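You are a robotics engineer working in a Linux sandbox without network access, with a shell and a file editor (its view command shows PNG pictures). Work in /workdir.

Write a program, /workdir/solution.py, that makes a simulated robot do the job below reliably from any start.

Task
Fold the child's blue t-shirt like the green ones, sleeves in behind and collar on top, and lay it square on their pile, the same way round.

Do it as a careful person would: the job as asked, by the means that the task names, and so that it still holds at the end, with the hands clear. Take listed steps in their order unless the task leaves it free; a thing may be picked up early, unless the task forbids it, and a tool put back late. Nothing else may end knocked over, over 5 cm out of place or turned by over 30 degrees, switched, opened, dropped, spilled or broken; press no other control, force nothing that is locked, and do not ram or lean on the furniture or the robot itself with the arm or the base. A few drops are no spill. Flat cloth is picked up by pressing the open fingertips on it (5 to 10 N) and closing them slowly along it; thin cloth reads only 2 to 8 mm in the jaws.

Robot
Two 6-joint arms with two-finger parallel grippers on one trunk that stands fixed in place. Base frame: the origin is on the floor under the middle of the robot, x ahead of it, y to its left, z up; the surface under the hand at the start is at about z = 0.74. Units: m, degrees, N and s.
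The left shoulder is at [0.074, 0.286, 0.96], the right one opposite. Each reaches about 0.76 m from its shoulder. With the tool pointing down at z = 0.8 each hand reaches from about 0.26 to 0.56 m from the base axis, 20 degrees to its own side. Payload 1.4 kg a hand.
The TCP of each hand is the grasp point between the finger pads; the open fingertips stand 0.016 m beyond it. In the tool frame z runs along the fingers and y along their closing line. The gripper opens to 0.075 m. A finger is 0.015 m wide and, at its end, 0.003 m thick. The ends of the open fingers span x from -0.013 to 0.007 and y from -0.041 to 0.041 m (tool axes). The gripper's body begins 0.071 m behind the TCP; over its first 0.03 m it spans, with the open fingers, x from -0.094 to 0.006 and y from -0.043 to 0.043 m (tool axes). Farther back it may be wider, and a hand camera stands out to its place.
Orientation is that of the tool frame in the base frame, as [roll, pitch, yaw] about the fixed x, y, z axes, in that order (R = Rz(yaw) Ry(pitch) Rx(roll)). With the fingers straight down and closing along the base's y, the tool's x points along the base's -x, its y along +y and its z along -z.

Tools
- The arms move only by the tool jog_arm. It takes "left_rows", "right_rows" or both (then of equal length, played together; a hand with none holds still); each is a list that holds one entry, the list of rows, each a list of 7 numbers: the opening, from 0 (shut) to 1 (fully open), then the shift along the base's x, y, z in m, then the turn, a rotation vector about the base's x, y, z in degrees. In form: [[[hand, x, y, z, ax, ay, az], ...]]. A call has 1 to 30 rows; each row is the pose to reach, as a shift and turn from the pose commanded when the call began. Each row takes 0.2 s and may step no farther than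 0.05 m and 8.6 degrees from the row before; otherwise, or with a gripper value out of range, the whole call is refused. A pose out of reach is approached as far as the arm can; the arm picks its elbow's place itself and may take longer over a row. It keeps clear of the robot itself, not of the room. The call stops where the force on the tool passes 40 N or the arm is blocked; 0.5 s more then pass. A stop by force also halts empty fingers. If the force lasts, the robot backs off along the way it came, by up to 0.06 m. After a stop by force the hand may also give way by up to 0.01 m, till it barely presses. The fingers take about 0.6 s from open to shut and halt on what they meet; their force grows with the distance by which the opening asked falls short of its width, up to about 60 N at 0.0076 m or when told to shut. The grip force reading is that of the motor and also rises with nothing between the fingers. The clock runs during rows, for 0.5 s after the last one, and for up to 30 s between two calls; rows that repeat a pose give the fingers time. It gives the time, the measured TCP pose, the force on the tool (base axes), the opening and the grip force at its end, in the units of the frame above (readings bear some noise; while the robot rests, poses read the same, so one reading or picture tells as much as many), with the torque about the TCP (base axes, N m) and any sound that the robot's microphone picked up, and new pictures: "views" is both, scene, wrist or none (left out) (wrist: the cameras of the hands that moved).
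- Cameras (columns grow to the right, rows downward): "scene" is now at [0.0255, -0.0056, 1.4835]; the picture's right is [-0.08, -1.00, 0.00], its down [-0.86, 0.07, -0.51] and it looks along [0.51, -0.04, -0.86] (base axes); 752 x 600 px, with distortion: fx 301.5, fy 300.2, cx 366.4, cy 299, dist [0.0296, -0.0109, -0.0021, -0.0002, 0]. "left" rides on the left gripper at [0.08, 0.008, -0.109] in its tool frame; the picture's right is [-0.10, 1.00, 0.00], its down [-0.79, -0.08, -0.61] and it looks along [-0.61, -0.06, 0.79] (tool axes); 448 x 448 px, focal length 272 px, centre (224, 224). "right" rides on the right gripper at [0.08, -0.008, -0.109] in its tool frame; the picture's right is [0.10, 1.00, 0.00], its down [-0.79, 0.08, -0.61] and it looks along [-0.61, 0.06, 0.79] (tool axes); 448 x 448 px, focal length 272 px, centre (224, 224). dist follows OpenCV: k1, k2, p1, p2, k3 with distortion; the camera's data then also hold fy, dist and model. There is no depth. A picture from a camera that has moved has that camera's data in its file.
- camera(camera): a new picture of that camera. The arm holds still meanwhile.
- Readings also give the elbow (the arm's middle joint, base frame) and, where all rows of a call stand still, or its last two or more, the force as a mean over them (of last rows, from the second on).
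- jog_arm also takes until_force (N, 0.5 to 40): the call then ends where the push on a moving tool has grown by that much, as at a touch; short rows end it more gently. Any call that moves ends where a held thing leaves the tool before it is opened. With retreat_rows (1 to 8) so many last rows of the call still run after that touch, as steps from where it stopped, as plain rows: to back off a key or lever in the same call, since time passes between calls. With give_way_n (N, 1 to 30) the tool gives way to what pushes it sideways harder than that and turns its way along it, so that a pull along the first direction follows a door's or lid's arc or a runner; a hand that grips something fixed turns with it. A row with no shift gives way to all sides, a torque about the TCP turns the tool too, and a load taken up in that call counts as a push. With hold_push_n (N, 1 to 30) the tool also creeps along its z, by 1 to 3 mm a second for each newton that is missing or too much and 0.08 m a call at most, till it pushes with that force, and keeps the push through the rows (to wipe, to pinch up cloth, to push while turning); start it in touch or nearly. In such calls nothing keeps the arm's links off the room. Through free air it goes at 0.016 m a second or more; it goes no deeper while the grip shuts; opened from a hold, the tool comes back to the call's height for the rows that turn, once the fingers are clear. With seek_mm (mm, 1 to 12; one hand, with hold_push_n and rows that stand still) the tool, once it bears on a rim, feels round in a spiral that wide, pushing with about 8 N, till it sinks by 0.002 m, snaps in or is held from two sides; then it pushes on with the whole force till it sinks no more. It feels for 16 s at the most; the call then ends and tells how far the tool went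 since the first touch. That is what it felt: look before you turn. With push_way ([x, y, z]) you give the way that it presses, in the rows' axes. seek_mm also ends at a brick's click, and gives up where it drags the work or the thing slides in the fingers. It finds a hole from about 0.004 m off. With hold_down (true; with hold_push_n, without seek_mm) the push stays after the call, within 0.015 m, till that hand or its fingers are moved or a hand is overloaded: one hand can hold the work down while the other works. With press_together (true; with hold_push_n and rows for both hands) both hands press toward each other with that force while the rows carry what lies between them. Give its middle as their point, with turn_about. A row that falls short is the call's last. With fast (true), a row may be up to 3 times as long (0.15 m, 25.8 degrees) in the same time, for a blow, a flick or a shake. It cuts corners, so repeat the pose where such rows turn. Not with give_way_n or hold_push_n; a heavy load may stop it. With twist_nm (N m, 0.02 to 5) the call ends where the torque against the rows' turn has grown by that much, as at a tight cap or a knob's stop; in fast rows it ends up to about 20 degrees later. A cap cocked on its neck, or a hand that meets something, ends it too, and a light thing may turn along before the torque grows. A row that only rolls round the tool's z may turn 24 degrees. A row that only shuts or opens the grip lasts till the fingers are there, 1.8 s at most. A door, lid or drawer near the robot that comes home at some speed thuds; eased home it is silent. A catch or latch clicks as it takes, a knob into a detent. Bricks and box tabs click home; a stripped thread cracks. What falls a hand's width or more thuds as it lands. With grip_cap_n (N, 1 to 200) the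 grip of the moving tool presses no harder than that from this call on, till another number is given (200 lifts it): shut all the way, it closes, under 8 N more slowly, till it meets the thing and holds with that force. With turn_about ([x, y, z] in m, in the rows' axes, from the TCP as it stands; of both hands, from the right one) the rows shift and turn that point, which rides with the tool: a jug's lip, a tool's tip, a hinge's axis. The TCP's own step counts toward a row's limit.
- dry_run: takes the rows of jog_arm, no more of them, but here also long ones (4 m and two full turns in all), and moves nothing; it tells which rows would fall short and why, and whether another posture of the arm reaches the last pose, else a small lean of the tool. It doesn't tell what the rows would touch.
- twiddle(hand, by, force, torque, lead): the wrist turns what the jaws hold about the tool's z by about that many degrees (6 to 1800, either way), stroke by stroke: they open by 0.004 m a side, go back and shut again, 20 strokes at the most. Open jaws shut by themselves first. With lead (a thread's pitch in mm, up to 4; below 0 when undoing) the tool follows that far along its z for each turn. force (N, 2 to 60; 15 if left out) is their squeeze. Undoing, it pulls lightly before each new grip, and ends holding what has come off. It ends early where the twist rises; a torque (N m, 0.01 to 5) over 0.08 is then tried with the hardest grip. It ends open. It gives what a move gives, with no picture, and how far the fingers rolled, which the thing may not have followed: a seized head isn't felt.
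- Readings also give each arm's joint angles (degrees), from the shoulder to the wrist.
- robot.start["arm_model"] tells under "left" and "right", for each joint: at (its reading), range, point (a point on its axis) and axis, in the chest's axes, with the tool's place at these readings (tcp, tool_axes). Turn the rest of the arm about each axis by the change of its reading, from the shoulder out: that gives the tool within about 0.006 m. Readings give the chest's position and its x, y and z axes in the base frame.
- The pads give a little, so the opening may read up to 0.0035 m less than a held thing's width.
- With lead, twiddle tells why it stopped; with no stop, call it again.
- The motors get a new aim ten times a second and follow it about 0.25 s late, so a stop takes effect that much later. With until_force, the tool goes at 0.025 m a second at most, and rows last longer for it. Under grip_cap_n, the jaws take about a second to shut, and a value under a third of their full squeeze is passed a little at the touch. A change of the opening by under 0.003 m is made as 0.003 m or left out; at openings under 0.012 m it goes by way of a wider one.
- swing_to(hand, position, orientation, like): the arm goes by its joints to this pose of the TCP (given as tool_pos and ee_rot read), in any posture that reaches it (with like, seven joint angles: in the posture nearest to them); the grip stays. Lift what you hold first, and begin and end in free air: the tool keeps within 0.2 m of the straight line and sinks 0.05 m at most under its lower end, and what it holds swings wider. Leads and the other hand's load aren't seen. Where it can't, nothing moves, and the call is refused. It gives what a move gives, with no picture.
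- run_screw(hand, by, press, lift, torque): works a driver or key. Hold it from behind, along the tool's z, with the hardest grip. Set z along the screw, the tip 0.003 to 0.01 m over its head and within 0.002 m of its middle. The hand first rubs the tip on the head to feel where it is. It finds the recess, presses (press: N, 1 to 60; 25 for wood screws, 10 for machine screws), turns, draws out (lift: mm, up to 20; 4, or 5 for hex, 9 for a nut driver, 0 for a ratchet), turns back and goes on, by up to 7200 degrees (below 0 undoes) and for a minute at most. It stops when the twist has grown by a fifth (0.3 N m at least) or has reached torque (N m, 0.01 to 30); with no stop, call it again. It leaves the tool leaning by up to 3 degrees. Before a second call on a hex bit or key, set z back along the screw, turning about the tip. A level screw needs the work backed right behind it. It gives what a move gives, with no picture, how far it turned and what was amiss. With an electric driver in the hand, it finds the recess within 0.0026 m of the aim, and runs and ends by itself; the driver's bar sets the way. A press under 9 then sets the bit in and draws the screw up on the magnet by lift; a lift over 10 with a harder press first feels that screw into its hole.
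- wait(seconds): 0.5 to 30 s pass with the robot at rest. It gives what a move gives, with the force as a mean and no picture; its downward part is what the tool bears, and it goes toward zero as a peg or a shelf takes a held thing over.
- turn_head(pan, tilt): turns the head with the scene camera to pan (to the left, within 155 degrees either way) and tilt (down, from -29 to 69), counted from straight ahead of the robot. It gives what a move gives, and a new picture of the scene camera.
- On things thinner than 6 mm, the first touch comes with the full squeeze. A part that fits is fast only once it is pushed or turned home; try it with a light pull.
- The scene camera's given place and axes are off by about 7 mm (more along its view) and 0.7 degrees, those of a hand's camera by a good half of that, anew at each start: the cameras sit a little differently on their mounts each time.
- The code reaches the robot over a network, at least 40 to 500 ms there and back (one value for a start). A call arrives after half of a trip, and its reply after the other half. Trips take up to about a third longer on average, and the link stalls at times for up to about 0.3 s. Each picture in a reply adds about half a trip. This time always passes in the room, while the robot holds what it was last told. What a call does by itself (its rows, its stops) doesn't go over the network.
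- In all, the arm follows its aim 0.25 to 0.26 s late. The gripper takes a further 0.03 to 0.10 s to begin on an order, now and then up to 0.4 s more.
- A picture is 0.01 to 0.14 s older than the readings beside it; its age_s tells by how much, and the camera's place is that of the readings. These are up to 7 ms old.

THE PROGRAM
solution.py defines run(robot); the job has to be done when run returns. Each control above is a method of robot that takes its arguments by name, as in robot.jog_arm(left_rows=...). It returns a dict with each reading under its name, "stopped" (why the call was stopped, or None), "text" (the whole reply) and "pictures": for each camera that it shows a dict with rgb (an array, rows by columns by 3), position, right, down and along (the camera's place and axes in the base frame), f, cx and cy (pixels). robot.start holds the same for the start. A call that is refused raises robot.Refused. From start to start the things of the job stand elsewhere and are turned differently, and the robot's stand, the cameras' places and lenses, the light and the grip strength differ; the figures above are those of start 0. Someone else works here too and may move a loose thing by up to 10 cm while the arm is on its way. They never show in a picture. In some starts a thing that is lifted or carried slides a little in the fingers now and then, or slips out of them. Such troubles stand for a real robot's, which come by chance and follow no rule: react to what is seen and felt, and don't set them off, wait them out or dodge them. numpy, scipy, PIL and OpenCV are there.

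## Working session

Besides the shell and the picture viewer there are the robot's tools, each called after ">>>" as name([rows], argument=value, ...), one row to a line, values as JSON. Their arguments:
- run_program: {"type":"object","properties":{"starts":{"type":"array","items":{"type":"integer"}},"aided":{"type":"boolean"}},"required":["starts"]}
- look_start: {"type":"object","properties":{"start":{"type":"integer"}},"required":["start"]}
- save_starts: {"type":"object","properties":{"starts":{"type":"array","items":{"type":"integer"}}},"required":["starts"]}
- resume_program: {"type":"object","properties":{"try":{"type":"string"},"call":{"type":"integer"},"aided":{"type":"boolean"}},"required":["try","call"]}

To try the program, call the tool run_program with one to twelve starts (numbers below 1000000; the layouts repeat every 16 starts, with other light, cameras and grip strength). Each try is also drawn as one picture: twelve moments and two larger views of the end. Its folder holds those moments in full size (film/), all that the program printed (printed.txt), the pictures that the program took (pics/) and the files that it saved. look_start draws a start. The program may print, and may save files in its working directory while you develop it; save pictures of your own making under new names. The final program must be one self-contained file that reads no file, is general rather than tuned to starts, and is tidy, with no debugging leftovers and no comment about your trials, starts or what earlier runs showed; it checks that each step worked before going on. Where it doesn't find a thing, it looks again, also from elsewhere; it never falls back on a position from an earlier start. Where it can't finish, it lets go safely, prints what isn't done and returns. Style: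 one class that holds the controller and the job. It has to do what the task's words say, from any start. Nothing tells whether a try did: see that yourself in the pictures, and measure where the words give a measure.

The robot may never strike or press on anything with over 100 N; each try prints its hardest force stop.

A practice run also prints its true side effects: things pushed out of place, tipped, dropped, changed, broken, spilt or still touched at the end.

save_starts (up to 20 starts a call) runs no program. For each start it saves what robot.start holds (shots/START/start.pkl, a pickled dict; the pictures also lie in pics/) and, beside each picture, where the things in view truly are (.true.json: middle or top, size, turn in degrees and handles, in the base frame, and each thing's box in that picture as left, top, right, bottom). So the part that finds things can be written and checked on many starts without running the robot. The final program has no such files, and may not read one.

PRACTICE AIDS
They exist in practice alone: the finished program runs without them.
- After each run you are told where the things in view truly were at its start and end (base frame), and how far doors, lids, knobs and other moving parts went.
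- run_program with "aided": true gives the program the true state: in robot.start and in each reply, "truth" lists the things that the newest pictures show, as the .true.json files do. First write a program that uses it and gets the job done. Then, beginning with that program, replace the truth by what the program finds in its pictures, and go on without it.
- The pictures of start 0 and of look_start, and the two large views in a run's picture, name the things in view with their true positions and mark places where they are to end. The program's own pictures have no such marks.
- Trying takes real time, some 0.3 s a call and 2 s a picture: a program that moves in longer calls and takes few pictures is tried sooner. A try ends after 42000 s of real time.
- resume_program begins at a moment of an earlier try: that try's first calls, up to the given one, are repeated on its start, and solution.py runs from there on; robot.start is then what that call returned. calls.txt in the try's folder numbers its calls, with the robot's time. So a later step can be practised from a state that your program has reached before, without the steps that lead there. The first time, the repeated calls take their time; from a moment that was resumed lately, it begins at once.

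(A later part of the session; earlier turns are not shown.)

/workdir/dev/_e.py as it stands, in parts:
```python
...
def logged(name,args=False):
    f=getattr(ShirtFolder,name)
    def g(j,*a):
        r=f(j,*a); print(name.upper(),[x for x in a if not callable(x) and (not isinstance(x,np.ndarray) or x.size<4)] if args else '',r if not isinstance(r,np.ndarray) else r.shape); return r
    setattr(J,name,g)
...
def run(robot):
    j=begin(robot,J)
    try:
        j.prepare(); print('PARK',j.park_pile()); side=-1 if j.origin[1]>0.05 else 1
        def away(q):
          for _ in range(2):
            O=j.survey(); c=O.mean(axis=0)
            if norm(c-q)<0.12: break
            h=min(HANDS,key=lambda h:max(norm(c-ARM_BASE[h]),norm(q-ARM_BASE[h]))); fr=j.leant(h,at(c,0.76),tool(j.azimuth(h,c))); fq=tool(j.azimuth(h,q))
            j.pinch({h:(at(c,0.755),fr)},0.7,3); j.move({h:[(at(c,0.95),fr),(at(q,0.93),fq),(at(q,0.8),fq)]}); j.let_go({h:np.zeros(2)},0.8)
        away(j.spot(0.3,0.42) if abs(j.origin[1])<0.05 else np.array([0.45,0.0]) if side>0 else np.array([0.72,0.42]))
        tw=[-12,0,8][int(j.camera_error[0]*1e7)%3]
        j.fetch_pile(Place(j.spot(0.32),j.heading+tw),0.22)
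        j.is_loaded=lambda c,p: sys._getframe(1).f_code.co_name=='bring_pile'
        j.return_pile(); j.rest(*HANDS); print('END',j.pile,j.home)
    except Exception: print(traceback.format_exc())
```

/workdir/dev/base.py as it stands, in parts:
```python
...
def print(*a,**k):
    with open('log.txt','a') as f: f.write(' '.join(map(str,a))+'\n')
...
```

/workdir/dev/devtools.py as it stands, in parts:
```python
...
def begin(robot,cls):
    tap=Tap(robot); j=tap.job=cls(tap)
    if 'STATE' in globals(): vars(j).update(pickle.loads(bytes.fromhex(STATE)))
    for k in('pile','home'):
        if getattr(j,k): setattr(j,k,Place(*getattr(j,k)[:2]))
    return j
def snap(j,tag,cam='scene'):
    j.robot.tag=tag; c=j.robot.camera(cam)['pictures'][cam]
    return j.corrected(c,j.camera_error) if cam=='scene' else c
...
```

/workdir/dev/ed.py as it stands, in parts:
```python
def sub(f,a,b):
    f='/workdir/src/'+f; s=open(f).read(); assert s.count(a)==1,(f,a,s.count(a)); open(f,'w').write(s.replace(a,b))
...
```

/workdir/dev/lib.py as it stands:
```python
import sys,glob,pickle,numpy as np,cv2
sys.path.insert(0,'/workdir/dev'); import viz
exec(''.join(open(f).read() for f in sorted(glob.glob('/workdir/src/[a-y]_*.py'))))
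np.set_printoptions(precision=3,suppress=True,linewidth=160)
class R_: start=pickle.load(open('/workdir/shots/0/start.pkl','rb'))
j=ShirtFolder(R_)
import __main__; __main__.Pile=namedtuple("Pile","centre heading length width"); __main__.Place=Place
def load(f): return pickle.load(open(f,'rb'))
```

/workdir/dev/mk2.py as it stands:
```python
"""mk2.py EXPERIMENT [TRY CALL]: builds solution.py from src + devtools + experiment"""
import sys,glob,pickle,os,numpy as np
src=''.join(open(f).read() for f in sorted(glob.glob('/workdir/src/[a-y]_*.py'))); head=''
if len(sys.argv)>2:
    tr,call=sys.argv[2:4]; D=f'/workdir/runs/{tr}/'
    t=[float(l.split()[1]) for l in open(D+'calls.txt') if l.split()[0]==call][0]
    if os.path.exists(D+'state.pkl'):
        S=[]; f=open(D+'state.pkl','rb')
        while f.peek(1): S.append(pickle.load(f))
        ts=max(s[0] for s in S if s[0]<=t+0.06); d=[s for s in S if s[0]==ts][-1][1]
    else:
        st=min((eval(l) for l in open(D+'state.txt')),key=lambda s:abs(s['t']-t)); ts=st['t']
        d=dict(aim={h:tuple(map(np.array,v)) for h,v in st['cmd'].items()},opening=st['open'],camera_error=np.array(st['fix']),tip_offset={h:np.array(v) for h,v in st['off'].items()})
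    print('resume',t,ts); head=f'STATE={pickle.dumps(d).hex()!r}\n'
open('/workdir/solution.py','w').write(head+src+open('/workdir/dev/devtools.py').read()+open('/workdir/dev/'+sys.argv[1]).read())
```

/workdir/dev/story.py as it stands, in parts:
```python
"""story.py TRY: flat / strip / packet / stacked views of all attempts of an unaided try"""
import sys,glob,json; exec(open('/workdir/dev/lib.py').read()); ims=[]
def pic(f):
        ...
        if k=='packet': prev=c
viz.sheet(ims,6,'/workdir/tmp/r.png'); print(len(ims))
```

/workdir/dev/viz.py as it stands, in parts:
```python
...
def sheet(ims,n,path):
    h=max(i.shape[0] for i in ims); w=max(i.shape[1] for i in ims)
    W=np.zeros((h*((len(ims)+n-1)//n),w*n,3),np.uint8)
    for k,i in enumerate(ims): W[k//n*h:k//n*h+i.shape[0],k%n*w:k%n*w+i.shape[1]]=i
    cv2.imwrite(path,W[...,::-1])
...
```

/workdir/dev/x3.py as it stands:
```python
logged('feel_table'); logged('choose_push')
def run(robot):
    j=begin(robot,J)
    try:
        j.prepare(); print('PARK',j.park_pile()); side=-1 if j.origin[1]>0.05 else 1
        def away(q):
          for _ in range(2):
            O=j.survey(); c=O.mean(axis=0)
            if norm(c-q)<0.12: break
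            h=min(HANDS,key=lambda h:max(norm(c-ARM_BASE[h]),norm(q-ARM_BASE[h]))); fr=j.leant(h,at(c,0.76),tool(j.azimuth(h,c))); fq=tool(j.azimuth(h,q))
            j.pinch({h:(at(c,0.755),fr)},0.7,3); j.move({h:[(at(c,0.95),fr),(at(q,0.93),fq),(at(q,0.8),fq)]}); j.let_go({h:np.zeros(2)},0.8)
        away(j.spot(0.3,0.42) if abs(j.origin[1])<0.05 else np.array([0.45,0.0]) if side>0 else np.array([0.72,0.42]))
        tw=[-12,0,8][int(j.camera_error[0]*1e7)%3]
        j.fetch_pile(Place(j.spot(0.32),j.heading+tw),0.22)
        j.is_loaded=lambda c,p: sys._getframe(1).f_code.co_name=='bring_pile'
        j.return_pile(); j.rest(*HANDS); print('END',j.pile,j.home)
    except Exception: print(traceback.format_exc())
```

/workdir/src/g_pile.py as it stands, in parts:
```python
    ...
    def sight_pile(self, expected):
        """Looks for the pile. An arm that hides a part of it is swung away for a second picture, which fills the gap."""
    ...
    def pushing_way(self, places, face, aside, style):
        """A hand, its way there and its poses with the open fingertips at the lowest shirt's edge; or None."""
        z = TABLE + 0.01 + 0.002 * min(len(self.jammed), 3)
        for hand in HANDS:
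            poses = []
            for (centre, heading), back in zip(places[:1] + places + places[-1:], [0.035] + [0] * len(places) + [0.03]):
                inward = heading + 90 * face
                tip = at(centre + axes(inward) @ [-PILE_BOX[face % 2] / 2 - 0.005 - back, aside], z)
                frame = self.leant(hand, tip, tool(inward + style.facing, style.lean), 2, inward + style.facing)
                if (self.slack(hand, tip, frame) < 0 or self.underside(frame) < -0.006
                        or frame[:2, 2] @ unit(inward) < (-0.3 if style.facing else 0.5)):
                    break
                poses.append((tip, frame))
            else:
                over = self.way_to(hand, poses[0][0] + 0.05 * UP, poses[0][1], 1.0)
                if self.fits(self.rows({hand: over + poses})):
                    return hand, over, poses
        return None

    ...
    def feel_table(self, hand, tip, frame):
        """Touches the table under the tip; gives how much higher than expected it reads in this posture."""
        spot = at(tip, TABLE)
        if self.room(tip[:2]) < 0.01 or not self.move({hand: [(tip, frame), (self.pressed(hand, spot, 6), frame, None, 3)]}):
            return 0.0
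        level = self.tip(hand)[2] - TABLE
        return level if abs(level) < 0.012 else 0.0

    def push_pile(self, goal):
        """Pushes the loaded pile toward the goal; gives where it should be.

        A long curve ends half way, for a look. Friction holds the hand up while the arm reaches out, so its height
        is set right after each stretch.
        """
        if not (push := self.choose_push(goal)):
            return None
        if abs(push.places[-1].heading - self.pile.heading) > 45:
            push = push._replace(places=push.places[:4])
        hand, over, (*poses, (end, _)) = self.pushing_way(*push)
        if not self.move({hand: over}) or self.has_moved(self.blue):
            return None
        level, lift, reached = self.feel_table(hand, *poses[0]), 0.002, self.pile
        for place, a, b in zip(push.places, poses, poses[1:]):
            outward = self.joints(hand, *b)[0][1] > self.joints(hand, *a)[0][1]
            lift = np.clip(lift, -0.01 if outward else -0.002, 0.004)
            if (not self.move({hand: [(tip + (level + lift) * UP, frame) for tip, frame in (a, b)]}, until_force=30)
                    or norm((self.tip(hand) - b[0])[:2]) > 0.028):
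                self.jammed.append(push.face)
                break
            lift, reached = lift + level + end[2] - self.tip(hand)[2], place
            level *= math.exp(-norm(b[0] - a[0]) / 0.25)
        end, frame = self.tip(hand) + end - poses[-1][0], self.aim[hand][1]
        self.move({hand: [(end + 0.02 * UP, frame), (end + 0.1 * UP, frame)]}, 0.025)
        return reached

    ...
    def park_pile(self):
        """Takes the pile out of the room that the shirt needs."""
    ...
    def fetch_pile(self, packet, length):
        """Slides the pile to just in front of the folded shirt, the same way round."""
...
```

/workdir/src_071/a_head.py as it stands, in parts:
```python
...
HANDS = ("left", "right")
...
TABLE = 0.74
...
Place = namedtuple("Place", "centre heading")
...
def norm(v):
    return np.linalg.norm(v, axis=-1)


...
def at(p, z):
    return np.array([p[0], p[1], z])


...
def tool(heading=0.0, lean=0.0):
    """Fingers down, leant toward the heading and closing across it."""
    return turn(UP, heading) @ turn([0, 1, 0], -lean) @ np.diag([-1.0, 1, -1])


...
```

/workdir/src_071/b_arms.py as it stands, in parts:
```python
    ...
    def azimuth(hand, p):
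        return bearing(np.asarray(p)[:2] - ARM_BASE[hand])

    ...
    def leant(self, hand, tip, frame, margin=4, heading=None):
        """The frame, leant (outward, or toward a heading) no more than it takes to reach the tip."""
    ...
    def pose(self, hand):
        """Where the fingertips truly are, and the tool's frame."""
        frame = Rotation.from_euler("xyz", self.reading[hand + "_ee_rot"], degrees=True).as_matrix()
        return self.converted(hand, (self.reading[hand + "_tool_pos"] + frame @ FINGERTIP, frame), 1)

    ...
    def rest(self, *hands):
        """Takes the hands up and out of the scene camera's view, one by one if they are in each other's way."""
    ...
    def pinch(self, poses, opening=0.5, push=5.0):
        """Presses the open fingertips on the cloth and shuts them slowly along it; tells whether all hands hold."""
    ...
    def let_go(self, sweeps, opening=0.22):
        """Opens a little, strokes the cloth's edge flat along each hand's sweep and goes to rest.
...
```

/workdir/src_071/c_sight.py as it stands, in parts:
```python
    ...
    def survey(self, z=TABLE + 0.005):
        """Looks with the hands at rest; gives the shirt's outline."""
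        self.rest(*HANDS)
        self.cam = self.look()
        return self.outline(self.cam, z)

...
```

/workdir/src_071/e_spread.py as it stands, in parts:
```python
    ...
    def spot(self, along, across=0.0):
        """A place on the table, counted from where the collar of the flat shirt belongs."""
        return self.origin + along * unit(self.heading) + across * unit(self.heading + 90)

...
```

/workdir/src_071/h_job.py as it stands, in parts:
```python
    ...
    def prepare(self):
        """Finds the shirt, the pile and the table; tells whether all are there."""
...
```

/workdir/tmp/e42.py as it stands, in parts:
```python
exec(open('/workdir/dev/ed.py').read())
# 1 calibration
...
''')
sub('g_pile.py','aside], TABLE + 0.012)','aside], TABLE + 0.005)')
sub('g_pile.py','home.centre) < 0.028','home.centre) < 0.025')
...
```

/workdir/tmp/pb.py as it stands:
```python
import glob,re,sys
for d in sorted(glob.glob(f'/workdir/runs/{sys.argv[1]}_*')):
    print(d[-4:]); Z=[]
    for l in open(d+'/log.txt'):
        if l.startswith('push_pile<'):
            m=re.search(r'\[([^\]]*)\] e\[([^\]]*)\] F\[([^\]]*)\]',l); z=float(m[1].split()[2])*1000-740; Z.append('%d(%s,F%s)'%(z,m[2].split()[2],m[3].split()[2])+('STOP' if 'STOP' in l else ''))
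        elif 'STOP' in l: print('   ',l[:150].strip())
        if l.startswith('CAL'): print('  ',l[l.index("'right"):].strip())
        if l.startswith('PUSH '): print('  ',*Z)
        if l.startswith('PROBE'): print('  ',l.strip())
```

```bash
cd /workdir; cat dev/devtools.py; cat dev/x2.py; cat runs/072_start1049/pics/339_scene.json | head -c 1200
```

```text
import time, pickle, sys
np.set_printoptions(precision=3,suppress=True,linewidth=160)
def print(*a,**k):
    with open('log.txt','a') as f: f.write(re.sub(r'np.float64\((-?\d+\.\d{1,3})\d*\)',r'\1',' '.join(map(str,a))).replace('array','')+'\n')
class Tap:
    """logs calls, keeps pictures and state"""
    def __init__(s,robot): s.r=robot; s.start=robot.start; s.Refused=robot.Refused; s.n=0; s.t0=time.time(); s.job=None; s.tag=''
    def who(s):
        f=sys._getframe(2); names=[]
        while f and len(names)<2:
            if f.f_code.co_name not in('move','carry','survey','<dictcomp>','look','photo'): names.append(f.f_code.co_name)
            f=f.f_back
        return names
    def jog_arm(s,**k):
        rep=s.r.jog_arm(**k); j=s.job; j.reading=rep
        o=f"{'<'.join(s.who())} t={rep['t']:.1f} w={time.time()-s.t0:.0f}"+(f" STOP={rep['stopped']}" if rep['stopped'] else '')
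        for h in HANDS:
            if h+'_rows' in k: o+=f" |{h[0]} {j.tip(h)} e{np.round(1000*(j.tip(h)-j.aim[h][0])).astype(int)} F{np.round(rep[h+'_force']).astype(int)} w{rep[h+'_gripper_width']*1000:.1f}"
        print(o)
        for l in rep['text'].split('\n'):
            if not l.startswith(('t:','left_','right_','chest','head pan','left joints','right joints','truth','stopped')): print('     >',l[:200])
        s.dump(rep['t']); return rep
    def dump(s,t):
        d={k:(tuple(v) if isinstance(v,Place) else v) for k,v in vars(s.job).items() if k not in('robot','reading','cam','background') and not callable(v)}
        with open('state.pkl','ab') as f: pickle.dump((t,d),f)
    def camera(s,camera):
        rep=s.r.camera(camera=camera); j=s.job; s.n+=1; c=rep['pictures'][camera]
        if s.who()[0] in('show_hand',): return rep
        if s.who()[0]=='has_moved' and not j.__dict__.get('keep'): return rep
        if camera=='scene' and hasattr(j,'corrected'): c=j.corrected(c,j.camera_error)
        tr=rep.get('truth',[]); tr=tr['things'] if isinstance(tr,dict) else tr
        pickle.dump(dict(c,truth=tr,tips={h:j.tip(h) for h in HANDS},Rs={h:j.pose(h)[1] for h in HANDS},open=dict(j.opening),table=j.table,pile=j.pile and tuple(j.pile),origin=j.origin),open(f'p{s.n:03d}_{camera}_{s.tag or s.who()[0]}.pkl','wb')); s.tag=''
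        s.truth=tr
        for t in tr:
            if 'blue' in t['name']: s.K=np.array(t['own_corners']+[t['neck']]); s.blue=t; print(f'   pic{s.n} truth',s.K.tolist(),t['lies_open'],t['top_z'],[(u['centre'][:2],u['yaw']+90) for u in sorted([u for u in tr if 'green' in u['name']],key=lambda u:-u['centre'][2])])
        s.dump(j.reading['t']); return rep
    def dry_run(s,**k):
        try: rep=s.r.dry_run(**k)
        except s.Refused as e: print('     dry refused',e); raise
        if 'every row' not in rep['text']: print('     dry',rep['text'][:130])
        return rep
    def __getattr__(s,k): return getattr(s.r,k)
def begin(robot,cls):
    tap=Tap(robot); j=tap.job=cls(tap)
    if 'STATE' in globals(): vars(j).update(pickle.loads(bytes.fromhex(STATE)))
    for k in('pile','home'):
        if getattr(j,k): setattr(j,k,Place(*getattr(j,k)[:2]))
    return j
def snap(j,tag,cam='scene'):
    j.robot.tag=tag; c=j.robot.camera(cam)['pictures'][cam]
    return j.corrected(c,j.camera_error) if cam=='scene' else c
def check(j,ways,tag=''):
    rows=j.rows(ways); print('   check',tag,len(rows),'clear',round(min(j.clearance(r) for r in rows),3),'slack',[round(min(j.slack(h,*r[h][:2]) for r in rows)) for h in ways])
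def run(robot):
    j=begin(robot,J)
    try:
        j.prepare(); print('PARK',j.park_pile())
        for _ in range(2):
            O=j.survey(); c=O.mean(axis=0); q=j.spot(0.25,0.4)
            if norm(c-q)<0.12: break
            h='left'; fr=j.leant(h,at(c,0.76),tool(j.azimuth(h,c)))
            j.pinch({h:(at(c,0.755),fr)},0.7,3); j.move({h:[(at(c,0.92),fr),(at(q,0.9),tool(20)),(at(q,0.8),tool(20))]}); j.let_go({h:np.zeros(2)},0.8)
        j.fetch_pile(Place(j.spot(0.31),0),0.22)
        cp=j.choose_push; keep=[]
        j.choose_push=lambda g:(keep.append(cp(g)),keep[-1])[1]
        j.pile=j.sight_pile(j.push_pile(j.home)); print('PUSH',keep[0])
        hand,over,poses=j.pushing_way(*keep[0]); j.move({hand:over})
        for t,f in (poses[1],poses[4],poses[-1]):
            j.move({hand:[(t+0.04*UP,f)]}); out=[]
            for z in(0.02,0.012,0.006,0,-0.006,-0.012,-0.018):
                j.move({hand:[(at(t,TABLE+z),f)]}); out.append((round((j.tip(hand)[2]-TABLE)*1000,1),round(j.reading[hand+'_force'][2])))
            print('PROBE',t,out); j.move({hand:[(t+0.04*UP,f)]})
        j.rest(*HANDS)
    except Exception: print(traceback.format_exc())
{"position": [0.0271, 0.0, 1.4849], "right": [0.0004, -1.0, 0.0], "down": [-0.8491, -0.0003, -0.5282], "along": [0.5282, 0.0002, -0.8491], "f": 301.8, "cx": 366.4, "cy": 299.0, "fy": 300.5, "dist": [0.0296, -0.0109, -0.0021, -0.0002, 0], "model": "radial", "age_s": 0.053}
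```

```bash
cd /workdir; cat > dev/x4.py <<'E'
logged('feel_table'); logged('choose_push')
def watched(j):
    mv=j.move
    def move(ways,*a,**k):
        r=mv(ways,*a,**k)
        if sys._getframe(1).f_code.co_name=='feel_table' or 'until_force' in k:
            snap(j,'push',list(ways)[0]); print('   G',[(u['centre'],u['yaw']) for u in j.robot.truth if 'green' in u['name']],j.pose(list(ways)[0])[1][2])
        return r
    j.move=move
def run(robot):
    j=begin(robot,J)
    try:
        j.prepare(); print('PARK',j.park_pile())
        q=j.spot(0.3,0.42)
        for _ in range(2):
            O=j.survey(); c=O.mean(axis=0)
            if norm(c-q)<0.12: break
            h='left'; fr=j.leant(h,at(c,0.76),tool(j.azimuth(h,c))); fq=tool(j.azimuth(h,q))
            j.pinch({h:(at(c,0.755),fr)},0.7,3); j.move({h:[(at(c,0.95),fr),(at(q,0.93),fq),(at(q,0.8),fq)]}); j.let_go({h:np.zeros(2)},0.8)
        watched(j)
        for tw in(2,-5):
            j.fetch_pile(Place(j.spot(0.345),j.heading+tw),0.22)
            j.pile=j.sight_pile(j.push_pile(j.home) or j.pile)
        j.rest(*HANDS); print('END',j.pile,j.home)
    except Exception: print(traceback.format_exc())
E
cat dev/hdr.py dev/x4.py > dev/_e.py; python dev/mk2.py _e.py
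```

```text
(no output)
```

>>> run_program(starts=[1049,1033,393,409,425,441,457,473], aided=true)

```text
start 1049: the program ran to its end; ended at 194 s after 135 calls; force stops 0; side effects: guest pile was pushed out of place; picture: runs/073_start1049/film.png
truly, at the start (base frame, m): blue t-shirt middle [0.454, -0.022, 0.766], its own corners (two of the hem, then the upper outer ends) [[0.472, -0.027, 0.741], [0.432, 0.027, 0.741], [0.407, 0.06, 0.745], [0.527, -0.089, 0.741]], the middle of its top edge [0.442, 0.092, 0.741], 24% lying open; folded green t-shirt middle [0.462, -0.37, 0.771], turned -86.0 degrees; folded green t-shirt middle [0.462, -0.365, 0.75], turned -89.0 degrees
truly, at the end (base frame, m): blue t-shirt middle [0.598, 0.418, 0.769], its own corners (two of the hem, then the upper outer ends) [[0.624, 0.386, 0.741], [0.558, 0.38, 0.741], [0.557, 0.404, 0.751], [0.661, 0.49, 0.741]], the middle of its top edge [0.507, 0.414, 0.742], 22% lying open; folded green t-shirt middle [0.469, -0.301, 0.771], turned -52.0 degrees; folded green t-shirt middle [0.46, -0.29, 0.75], turned -53.0 degrees

start 1033: the program ran to its end; ended at 241 s after 129 calls; force stops 0; side effects: guest pile was pushed out of place; picture: runs/073_start1033/film.png
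truly, at the start (base frame, m): blue t-shirt middle [0.454, -0.022, 0.766], its own corners (two of the hem, then the upper outer ends) [[0.472, -0.027, 0.741], [0.432, 0.027, 0.741], [0.407, 0.06, 0.745], [0.527, -0.089, 0.741]], the middle of its top edge [0.442, 0.092, 0.741], 24% lying open; folded green t-shirt middle [0.462, -0.37, 0.771], turned -86.0 degrees; folded green t-shirt middle [0.462, -0.365, 0.75], turned -89.0 degrees
truly, at the end (base frame, m): blue t-shirt middle [0.615, 0.416, 0.769], its own corners (two of the hem, then the upper outer ends) [[0.648, 0.357, 0.741], [0.585, 0.374, 0.741], [0.555, 0.385, 0.741], [0.673, 0.478, 0.741]], the middle of its top edge [0.51, 0.433, 0.744], 22% lying open

start 393: the program ran to its end; ended at 210 s after 129 calls; force stops 0; side effects: guest pile was pushed out of place; picture: runs/073_start393/film.png
truly, at the start (base frame, m): blue t-shirt middle [0.454, -0.022, 0.766], its own corners (two of the hem, then the upper outer ends) [[0.472, -0.027, 0.741], [0.432, 0.027, 0.741], [0.407, 0.06, 0.745], [0.527, -0.089, 0.741]], the middle of its top edge [0.442, 0.092, 0.741], 24% lying open; folded green t-shirt middle [0.462, -0.37, 0.771], turned -86.0 degrees; folded green t-shirt middle [0.462, -0.365, 0.75], turned -89.0 degrees
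truly, at the end (base frame, m): blue t-shirt middle [0.605, 0.415, 0.768], its own corners (two of the hem, then the upper outer ends) [[0.624, 0.396, 0.741], [0.566, 0.387, 0.741], [0.569, 0.399, 0.751], [0.676, 0.48, 0.741]], the middle of its top edge [0.538, 0.412, 0.744], 24% lying open

start 409: the program ran to its end; ended at 206 s after 135 calls; force stops 0; side effects: guest pile was pushed out of place; picture: runs/073_start409/film.png
truly, at the start (base frame, m): blue t-shirt middle [0.454, -0.022, 0.766], its own corners (two of the hem, then the upper outer ends) [[0.472, -0.027, 0.741], [0.432, 0.027, 0.741], [0.407, 0.06, 0.745], [0.527, -0.089, 0.741]], the middle of its top edge [0.442, 0.092, 0.741], 24% lying open; folded green t-shirt middle [0.462, -0.37, 0.771], turned -86.0 degrees; folded green t-shirt middle [0.462, -0.365, 0.75], turned -89.0 degrees
truly, at the end (base frame, m): blue t-shirt middle [0.606, 0.419, 0.769], its own corners (two of the hem, then the upper outer ends) [[0.64, 0.38, 0.741], [0.574, 0.385, 0.741], [0.566, 0.402, 0.752], [0.662, 0.498, 0.741]], the middle of its top edge [0.521, 0.416, 0.742], 21% lying open; folded green t-shirt middle [0.488, -0.324, 0.771], turned -50.0 degrees; folded green t-shirt middle [0.477, -0.309, 0.75], turned -49.0 degrees

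start 425: the program ran to its end; ended at 194 s after 129 calls; force stops 0; side effects: guest pile was pushed out of place; picture: runs/073_start425/film.png
truly, at the start (base frame, m): blue t-shirt middle [0.454, -0.022, 0.766], its own corners (two of the hem, then the upper outer ends) [[0.472, -0.027, 0.741], [0.432, 0.027, 0.741], [0.407, 0.06, 0.745], [0.527, -0.089, 0.741]], the middle of its top edge [0.442, 0.092, 0.741], 24% lying open; folded green t-shirt middle [0.462, -0.37, 0.771], turned -86.0 degrees; folded green t-shirt middle [0.462, -0.365, 0.75], turned -89.0 degrees
truly, at the end (base frame, m): blue t-shirt middle [0.605, 0.414, 0.769], its own corners (two of the hem, then the upper outer ends) [[0.655, 0.381, 0.741], [0.59, 0.384, 0.741], [0.537, 0.399, 0.745], [0.66, 0.476, 0.741]], the middle of its top edge [0.523, 0.436, 0.746], 21% lying open

start 441: the program ran to its end; ended at 181 s after 129 calls; force stops 0; side effects: guest pile was pushed out of place; picture: runs/073_start441/film.png
truly, at the start (base frame, m): blue t-shirt middle [0.454, -0.022, 0.766], its own corners (two of the hem, then the upper outer ends) [[0.472, -0.027, 0.741], [0.432, 0.027, 0.741], [0.407, 0.06, 0.745], [0.527, -0.089, 0.741]], the middle of its top edge [0.442, 0.092, 0.741], 24% lying open; folded green t-shirt middle [0.462, -0.37, 0.771], turned -86.0 degrees; folded green t-shirt middle [0.462, -0.365, 0.75], turned -89.0 degrees
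truly, at the end (base frame, m): blue t-shirt middle [0.607, 0.411, 0.77], its own corners (two of the hem, then the upper outer ends) [[0.651, 0.367, 0.741], [0.59, 0.383, 0.741], [0.538, 0.409, 0.741], [0.661, 0.472, 0.742]], the middle of its top edge [0.529, 0.435, 0.746], 21% lying open

start 457: the program ran to its end; ended at 183 s after 129 calls; force stops 0; side effects: guest pile was pushed out of place; picture: runs/073_start457/film.png
truly, at the start (base frame, m): blue t-shirt middle [0.454, -0.022, 0.766], its own corners (two of the hem, then the upper outer ends) [[0.472, -0.027, 0.741], [0.432, 0.027, 0.741], [0.407, 0.06, 0.745], [0.527, -0.089, 0.741]], the middle of its top edge [0.442, 0.092, 0.741], 24% lying open; folded green t-shirt middle [0.462, -0.37, 0.771], turned -86.0 degrees; folded green t-shirt middle [0.462, -0.365, 0.75], turned -89.0 degrees
truly, at the end (base frame, m): blue t-shirt middle [0.605, 0.425, 0.769], its own corners (two of the hem, then the upper outer ends) [[0.675, 0.361, 0.742], [0.601, 0.393, 0.741], [0.54, 0.414, 0.741], [0.686, 0.489, 0.741]], the middle of its top edge [0.523, 0.44, 0.744], 22% lying open

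start 473: the program ran to its end; ended at 220 s after 135 calls; force stops 0; side effects: guest pile was pushed out of place; picture: runs/073_start473/film.png
truly, at the start (base frame, m): blue t-shirt middle [0.454, -0.022, 0.766], its own corners (two of the hem, then the upper outer ends) [[0.472, -0.027, 0.741], [0.432, 0.027, 0.741], [0.407, 0.06, 0.745], [0.527, -0.089, 0.741]], the middle of its top edge [0.442, 0.092, 0.741], 24% lying open; folded green t-shirt middle [0.462, -0.37, 0.771], turned -86.0 degrees; folded green t-shirt middle [0.462, -0.365, 0.75], turned -89.0 degrees
truly, at the end (base frame, m): blue t-shirt middle [0.607, 0.419, 0.77], its own corners (two of the hem, then the upper outer ends) [[0.646, 0.368, 0.741], [0.58, 0.37, 0.741], [0.542, 0.385, 0.741], [0.664, 0.492, 0.741]], the middle of its top edge [0.5, 0.42, 0.744], 23% lying open; folded green t-shirt middle [0.398, -0.389, 0.771], turned -99.0 degrees; folded green t-shirt middle [0.402, -0.384, 0.75], turned -101.0 degrees
```

```bash
cd /workdir; python dev/pb.py 073; for s in 1049 409; do grep "push_pile<\|feel_table<\|   G\|FEEL\|CAL" runs/073_start$s/log.txt | cut -c1-200; done
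```

```text
1033
   [370 -26   2] 3a r L-5 8 5 6 7 8 9 8 err [-22 -14   0] shear [ 0 -8  3]
   [369   2 -10] 3a r L-3 10 5 6 9 err [ 18 -12   2] shear [-1 -7  4]
   END [-71 223  15]
1049
   [368 -28   4] 3a r L-3 8 6 9 6 13 6 9 err [  6 -11   5] shear [ 1 -6  3]
   [369   5 -10] 3a r L0 12 11 13 14 16 17/F6 19/F10 err [22  8 12] shear [  9 -11   1]
   END [ 8 79 36]
393
   [370 -26  -1] 3a r L-4 7 5 7 9 9 8 9 err [-26 -16  -1] shear [ 0 -9  3]
   [368   6  -9] 3a r L-3 9 11 5 9 err [ 17 -14   1] shear [ 0 -9  4]
   END [-75 225  15]
409
   [367 -23   2] 3a r L-4 8 5 9 8 6 11 12 err [ 4 -9  4] shear [ 0 -6  3]
   [370   8  -9] 3a r L-1 15 8 12 13 15 16/F6 17/F6 err [31 18 17] shear [ 11 -15  -1]
   END [26 58 40]
425
   [365 -27   3] 3a r L-4 11 3 6 8 9 8 10 err [-27 -17  -2] shear [ 0 -9  3]
   [367   9  -9] 3a r L-2 12 8 5 9 err [ 14 -16   1] shear [-1 -8  3]
   END [-79 228  15]
441
   [370 -30   4] 3a r L-5 6 4 7 7 9 10 8 err [-28 -19  -2] shear [  0 -10   3]
   [368   6  -9] 3a r L-3 10 7 7 9 err [ 13 -19  -1] shear [-1 -9  3]
   END [-81 233  14]
457
   [369 -27   4] 3a r L-5 10 1 7 7 8 9 8 err [-25 -15  -1] shear [  0 -10   4]
   [368   5  -9] 3a r L-3 9 12 5 6 err [ 21 -16   0] shear [-1 -8  4]
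   END [-70 223  14]
473
   [366 -30   1] 3a r L-4 8 5 6 11 8 9 9 err [  2 -11   4] shear [ 1 -4  3]
   [367   5 -11] 3a r L-1 9 15 16 16 18 19/F6 20/F8 err [-56 -55 -37] shear [-4 -5  2]
   END [-62 -13 -12]
CAL [ -5.522   3.709 -19.307   6.061 -35.351 -12.424] {'left': ([-0.753, -0.674,  1.029, -1.905,  0.468,  2.988]), 'right': ([-1.7  ,  3.154, -4.476,  7.601,  1.412,  3.636])}
push_pile<g t=104.3 w=304 |r [0.348 0.105 0.823] e[3 0 3] F[ -6 -10  -2] w75.1
feel_table<g t=106.0 w=306 |r [0.339 0.101 0.737] e[ 2  8 11] F[4 8 2] w75.1
   G [([0.37, -0.019, 0.75], -88.0), ([0.37, -0.024, 0.771], -86.0)] [-0.058 -0.019 -0.998]
FEEL_TABLE  -0.0033221473188363992
push_pile<g t=109.1 w=309 |r [0.346 0.074 0.748] e[-2  3 -1] F[ -6 -12   2] w75.1
   G [([0.371, -0.025, 0.75], -84.0), ([0.371, -0.032, 0.771], -82.0)] [ 0.092  0.004 -0.996]
push_pile<g t=112.5 w=315 |r [0.352 0.013 0.746] e[-2  4 -2] F[ 2  3 -1] w75.1
   G [([0.382, -0.086, 0.75], -82.0), ([0.382, -0.095, 0.771], -79.0)] [ 0.166  0.005 -0.986]
push_pile<g t=116.0 w=321 |r [ 0.363 -0.046  0.749] e[-1  5  0] F[-3 -3  1] w75.1
   G [([0.396, -0.145, 0.75], -80.0), ([0.396, -0.154, 0.771], -77.0)] [ 0.163 -0.005 -0.987]
push_pile<g t=119.4 w=327 |r [ 0.373 -0.108  0.746] e[-2  4 -2] F[ 1  2 -1] w75.1
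   G [([0.412, -0.205, 0.75], -79.0), ([0.412, -0.215, 0.771], -76.0)] [ 0.164  0.004 -0.986]
push_pile<g t=122.8 w=333 |r [ 0.39  -0.165  0.753] e[3 7 2] F[0 2 1] w75.1
   G [([0.428, -0.259, 0.75], -76.0), ([0.428, -0.267, 0.771], -73.0)] [ 0.163 -0.011 -0.987]
push_pile<g t=126.1 w=340 |r [ 0.4   -0.23   0.746] e[-2  1 -1] F[ 0  2 -1] w75.1
   G [([0.448, -0.321, 0.75], -75.0), ([0.448, -0.328, 0.771], -72.0)] [ 0.164  0.005 -0.986]
push_pile<g t=129.5 w=346 |r [ 0.416 -0.288  0.749] e[-3  2 -2] F[-2  1  0] w75.1
   G [([0.466, -0.375, 0.75], -73.0), ([0.467, -0.381, 0.771], -70.0)] [ 0.164  0.006 -0.986]
push_pile<g t=131.3 w=348 |r [ 0.406 -0.259  0.847] e[-2  0 -2] F[ 1  1 -1] w75.1
push_pile<g t=161.2 w=381 |r [0.362 0.145 0.824] e[1 1 4] F[6 8 1] w75.1
feel_table<g t=162.8 w=383 |r [0.355 0.139 0.74 ] e[ 2  9 16] F[3 5 5] w75.1
   G [([0.368, 0.006, 0.75], -102.0), ([0.368, 0.008, 0.771], -99.0)] [-0.239 -0.006 -0.971]
FEEL_TABLE  -0.0002957622403895188
push_pile<g t=166.2 w=387 |r [0.354 0.113 0.752] e[-1  4  1] F[-5 -9  1] w75.1
   G [([0.368, 0.0, 0.75], -98.0), ([0.367, 0.002, 0.771], -96.0)] [-0.084  0.    -0.996]
push_pile<g t=169.2 w=392 |r [0.344 0.059 0.751] e[2 7 2] F[2 4 0] w75.1
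   G [([0.37, -0.041, 0.75], -91.0), ([0.37, -0.045, 0.771], -88.0)] [ 0.147 -0.007 -0.989]
push_pile<g t=172.6 w=399 |r [0.338 0.004 0.753] e[ 3 10  6] F[2 6 2] w75.1
   G [([0.384, -0.09, 0.75], -83.0), ([0.381, -0.1, 0.771], -80.0)] [ 0.146 -0.013 -0.989]
push_pile<g t=175.9 w=405 |r [ 0.338 -0.056  0.754] e[ 4 10  7] F[1 4 2] w75.1
   G [([0.395, -0.147, 0.75], -75.0), ([0.395, -0.158, 0.771], -72.0)] [ 0.155 -0.024 -0.988]
push_pile<g t=179.4 w=411 |r [ 0.347 -0.113  0.756] e[ 6 11  8] F[1 7 3] w74.7
   G [([0.413, -0.202, 0.75], -67.0), ([0.415, -0.209, 0.771], -65.0)] [ 0.153 -0.035 -0.988]
push_pile<g t=182.7 w=417 |r [ 0.36  -0.171  0.757] e[ 8 10  9] F[-2  2  6] w75.1
   G [([0.435, -0.249, 0.75], -59.0), ([0.44, -0.257, 0.771], -58.0)] [ 0.165 -0.043 -0.985]
push_pile<g t=186.0 w=423 |r [ 0.382 -0.227  0.759] e[12 10 11] F[ 0  3 10] w74.7
   G [([0.46, -0.29, 0.75], -53.0), ([0.469, -0.301, 0.771], -52.0)] [ 0.18  -0.048 -0.983]
push_pile<g t=187.8 w=425 |r [ 0.367 -0.201  0.857] e[-2 -1 -3] F[-2 -1 -1] w75.1
CAL [ -3.259  -4.846 -24.284  -2.987 -30.177 -16.507] {'left': ([-1.011, -0.669,  1.077, -1.669,  0.595,  3.678]), 'right': ([-1.931,  3.205, -4.184,  8.39 ,  1.657,  3.206])}
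push_pile<g t=111.0 w=327 |r [0.349 0.112 0.823] e[3 1 3] F[5 6 1] w74.5
feel_table<g t=113.0 w=330 |r [0.34  0.106 0.736] e[ 3  8 11] F[-1 -1  4] w74.5
   G [([0.371, -0.014, 0.75], -89.0), ([0.37, -0.018, 0.771], -87.0)] [-0.096 -0.016 -0.995]
FEEL_TABLE  -0.003873136864370297
push_pile<g t=116.3 w=333 |r [0.346 0.08  0.748] e[-1  4  0] F[ 6 11 -2] w74.5
   G [([0.371, -0.018, 0.75], -86.0), ([0.371, -0.024, 0.771], -84.0)] [ 0.054 -0.004 -0.999]
push_pile<g t=119.9 w=339 |r [0.352 0.017 0.745] e[-1  3 -1] F[ 2  3 -1] w74.5
   G [([0.381, -0.078, 0.75], -83.0), ([0.381, -0.087, 0.771], -80.0)] [ 0.162  0.003 -0.987]
push_pile<g t=123.5 w=346 |r [ 0.361 -0.042  0.749] e[0 6 0] F[ 1  3 -1] w74.5
   G [([0.393, -0.136, 0.75], -81.0), ([0.393, -0.145, 0.771], -78.0)] [ 0.158  0.001 -0.987]
push_pile<g t=127.1 w=352 |r [ 0.37  -0.105  0.748] e[-1  4  0] F[ 2  3 -1] w74.5
   G [([0.407, -0.199, 0.75], -79.0), ([0.407, -0.208, 0.771], -76.0)] [ 0.164 -0.002 -0.986]
push_pile<g t=130.8 w=358 |r [ 0.381 -0.169  0.746] e[-2  1 -3] F[ 2  4 -4] w74.5
   G [([0.424, -0.261, 0.75], -77.0), ([0.424, -0.27, 0.771], -75.0)] [ 0.169  0.003 -0.986]
push_pile<g t=134.4 w=364 |r [ 0.398 -0.227  0.751] e[ 1  4 -1] F[0 1 1] w74.5
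   G [([0.442, -0.317, 0.75], -75.0), ([0.443, -0.324, 0.771], -72.0)] [ 0.167 -0.004 -0.986]
push_pile<g t=138.0 w=371 |r [ 0.417 -0.287  0.752] e[4 4 2] F[0 2 4] w74.5
   G [([0.464, -0.373, 0.75], -73.0), ([0.464, -0.379, 0.771], -70.0)] [ 0.167 -0.012 -0.986]
push_pile<g t=140.0 w=374 |r [ 0.409 -0.259  0.851] e[-1 -2 -2] F[ 0  1 -1] w74.5
push_pile<g t=170.4 w=408 |r [0.368 0.144 0.822] e[ 2 -1  2] F[-1 -2  1] w74.5
feel_table<g t=172.2 w=410 |r [0.359 0.141 0.739] e[ 2  9 15] F[3 7 3] w74.5
   G [([0.371, 0.01, 0.75], -102.0), ([0.371, 0.012, 0.771], -99.0)] [-0.279 -0.006 -0.96 ]
FEEL_TABLE  -0.0012891882088835738
push_pile<g t=175.7 w=413 |r [0.362 0.114 0.755] e[1 3 4] F[5 6 0] w74.5
   G [([0.371, 0.006, 0.75], -99.0), ([0.37, 0.009, 0.771], -97.0)] [-0.122  0.003 -0.993]
push_pile<g t=179.2 w=419 |r [0.349 0.055 0.748] e[0 7 4] F[ 6 10 -1] w74.5
   G [([0.374, -0.042, 0.75], -90.0), ([0.372, -0.046, 0.771], -87.0)] [ 0.153 -0.006 -0.988]
push_pile<g t=182.9 w=425 |r [ 0.348 -0.006  0.752] e[3 9 4] F[2 5 1] w74.5
   G [([0.387, -0.097, 0.75], -83.0), ([0.385, -0.106, 0.771], -81.0)] [ 0.145 -0.017 -0.989]
push_pile<g t=186.7 w=432 |r [ 0.35  -0.067  0.753] e[ 4 11  6] F[0 3 2] w74.5
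   G [([0.405, -0.154, 0.75], -74.0), ([0.404, -0.165, 0.771], -73.0)] [ 0.145 -0.035 -0.989]
push_pile<g t=190.4 w=439 |r [ 0.359 -0.129  0.755] e[ 6 11  7] F[1 4 3] w74.5
   G [([0.424, -0.214, 0.75], -65.0), ([0.426, -0.223, 0.771], -66.0)] [ 0.155 -0.031 -0.987]
push_pile<g t=194.1 w=446 |r [ 0.375 -0.19   0.756] e[ 9 12  9] F[-1  3  6] w74.5
   G [([0.449, -0.262, 0.75], -57.0), ([0.454, -0.275, 0.771], -58.0)] [ 0.157 -0.038 -0.987]
push_pile<g t=197.7 w=453 |r [ 0.395 -0.253  0.757] e[11  9 10] F[-2  4  6] w74.5
   G [([0.477, -0.309, 0.75], -49.0), ([0.488, -0.324, 0.771], -50.0)] [ 0.17  -0.045 -0.984]
push_pile<g t=199.7 w=455 |r [ 0.383 -0.226  0.855] e[-1 -1 -2] F[ 1 -1 -2] w74.5
```

```bash
cd /workdir; python - <<'E'
exec(open('dev/lib.py').read())
F=sorted(glob.glob('runs/073_start1049/p*_right_push.pkl')); ims=[]
for k in (0,2,5,7,8,9,10,11,12,13,14,15):
    im=np.ascontiguousarray(load(F[k])['rgb'][130:400]); cv2.putText(im,str(k),(3,14),0,.55,(255,0,0),1); ims.append(im)
viz.sheet(ims,4,'tmp/r.png')
E
```

```text
(no output)
```

View /workdir/tmp/r.png

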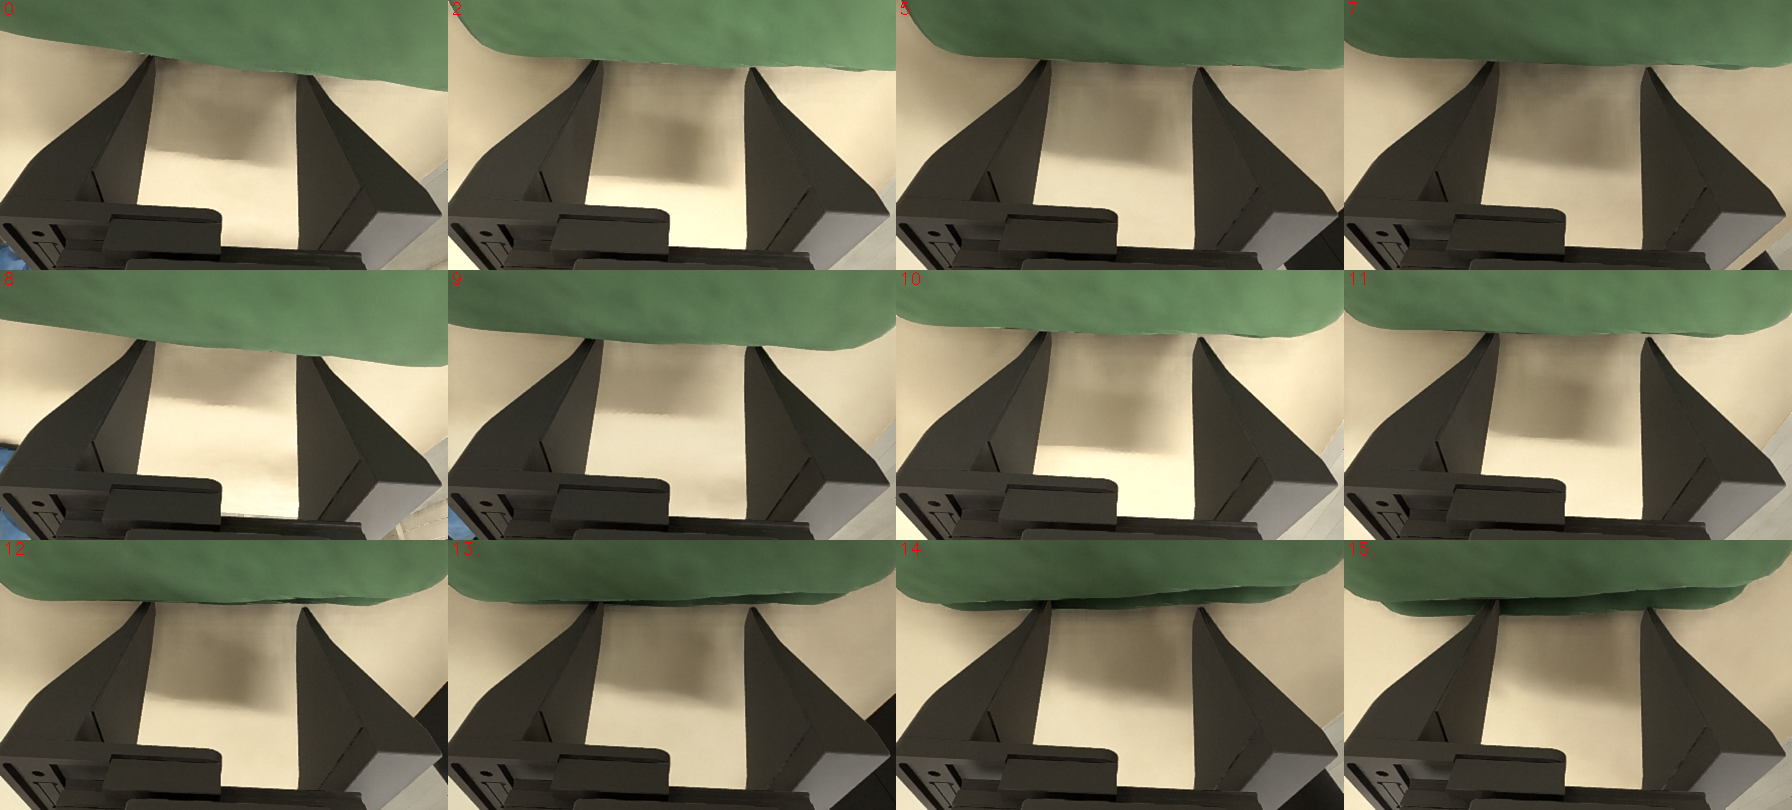

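```bash
cd /workdir; cp -r src src_072; cat > /tmp/e.py <<'E'
exec(open('dev/ed.py').read())
sub('g_pile.py','z = TABLE + 0.01 + 0.002 * min(len(self.jammed), 3)','z = TABLE + 0.005 + 0.002 * min(len(self.jammed), 3)')
sub('g_pile.py','self.feel_table(hand, *poses[0]), 0.002, self.pile','self.feel_table(hand, *poses[0]), 0.001, self.pile')
E
python /tmp/e.py; python - <<'E'
a=open('/workdir/dev/x3.py').read(); b=open('/workdir/dev/x4.py').read()
s=b[:b.index('def run')]+a[a.index('def run'):]
s=s.replace("        tw=[-12,0,8]","""        watched(j)
        if abs(j.origin[1])<0.05 and j.home.centre[1]<-0.3:
            for tw in(-8,4):
                j.fetch_pile(Place(j.spot(0.345),j.heading+tw),0.22)
                j.pile=j.sight_pile(j.push_pile(j.home) or j.pile)
        tw=[-12,0,8]""")
open('/workdir/dev/x5.py','w').write(s)
E
cat dev/hdr.py dev/x5.py > dev/_e.py; python dev/mk2.py _e.py
```

```text
(no output)
```

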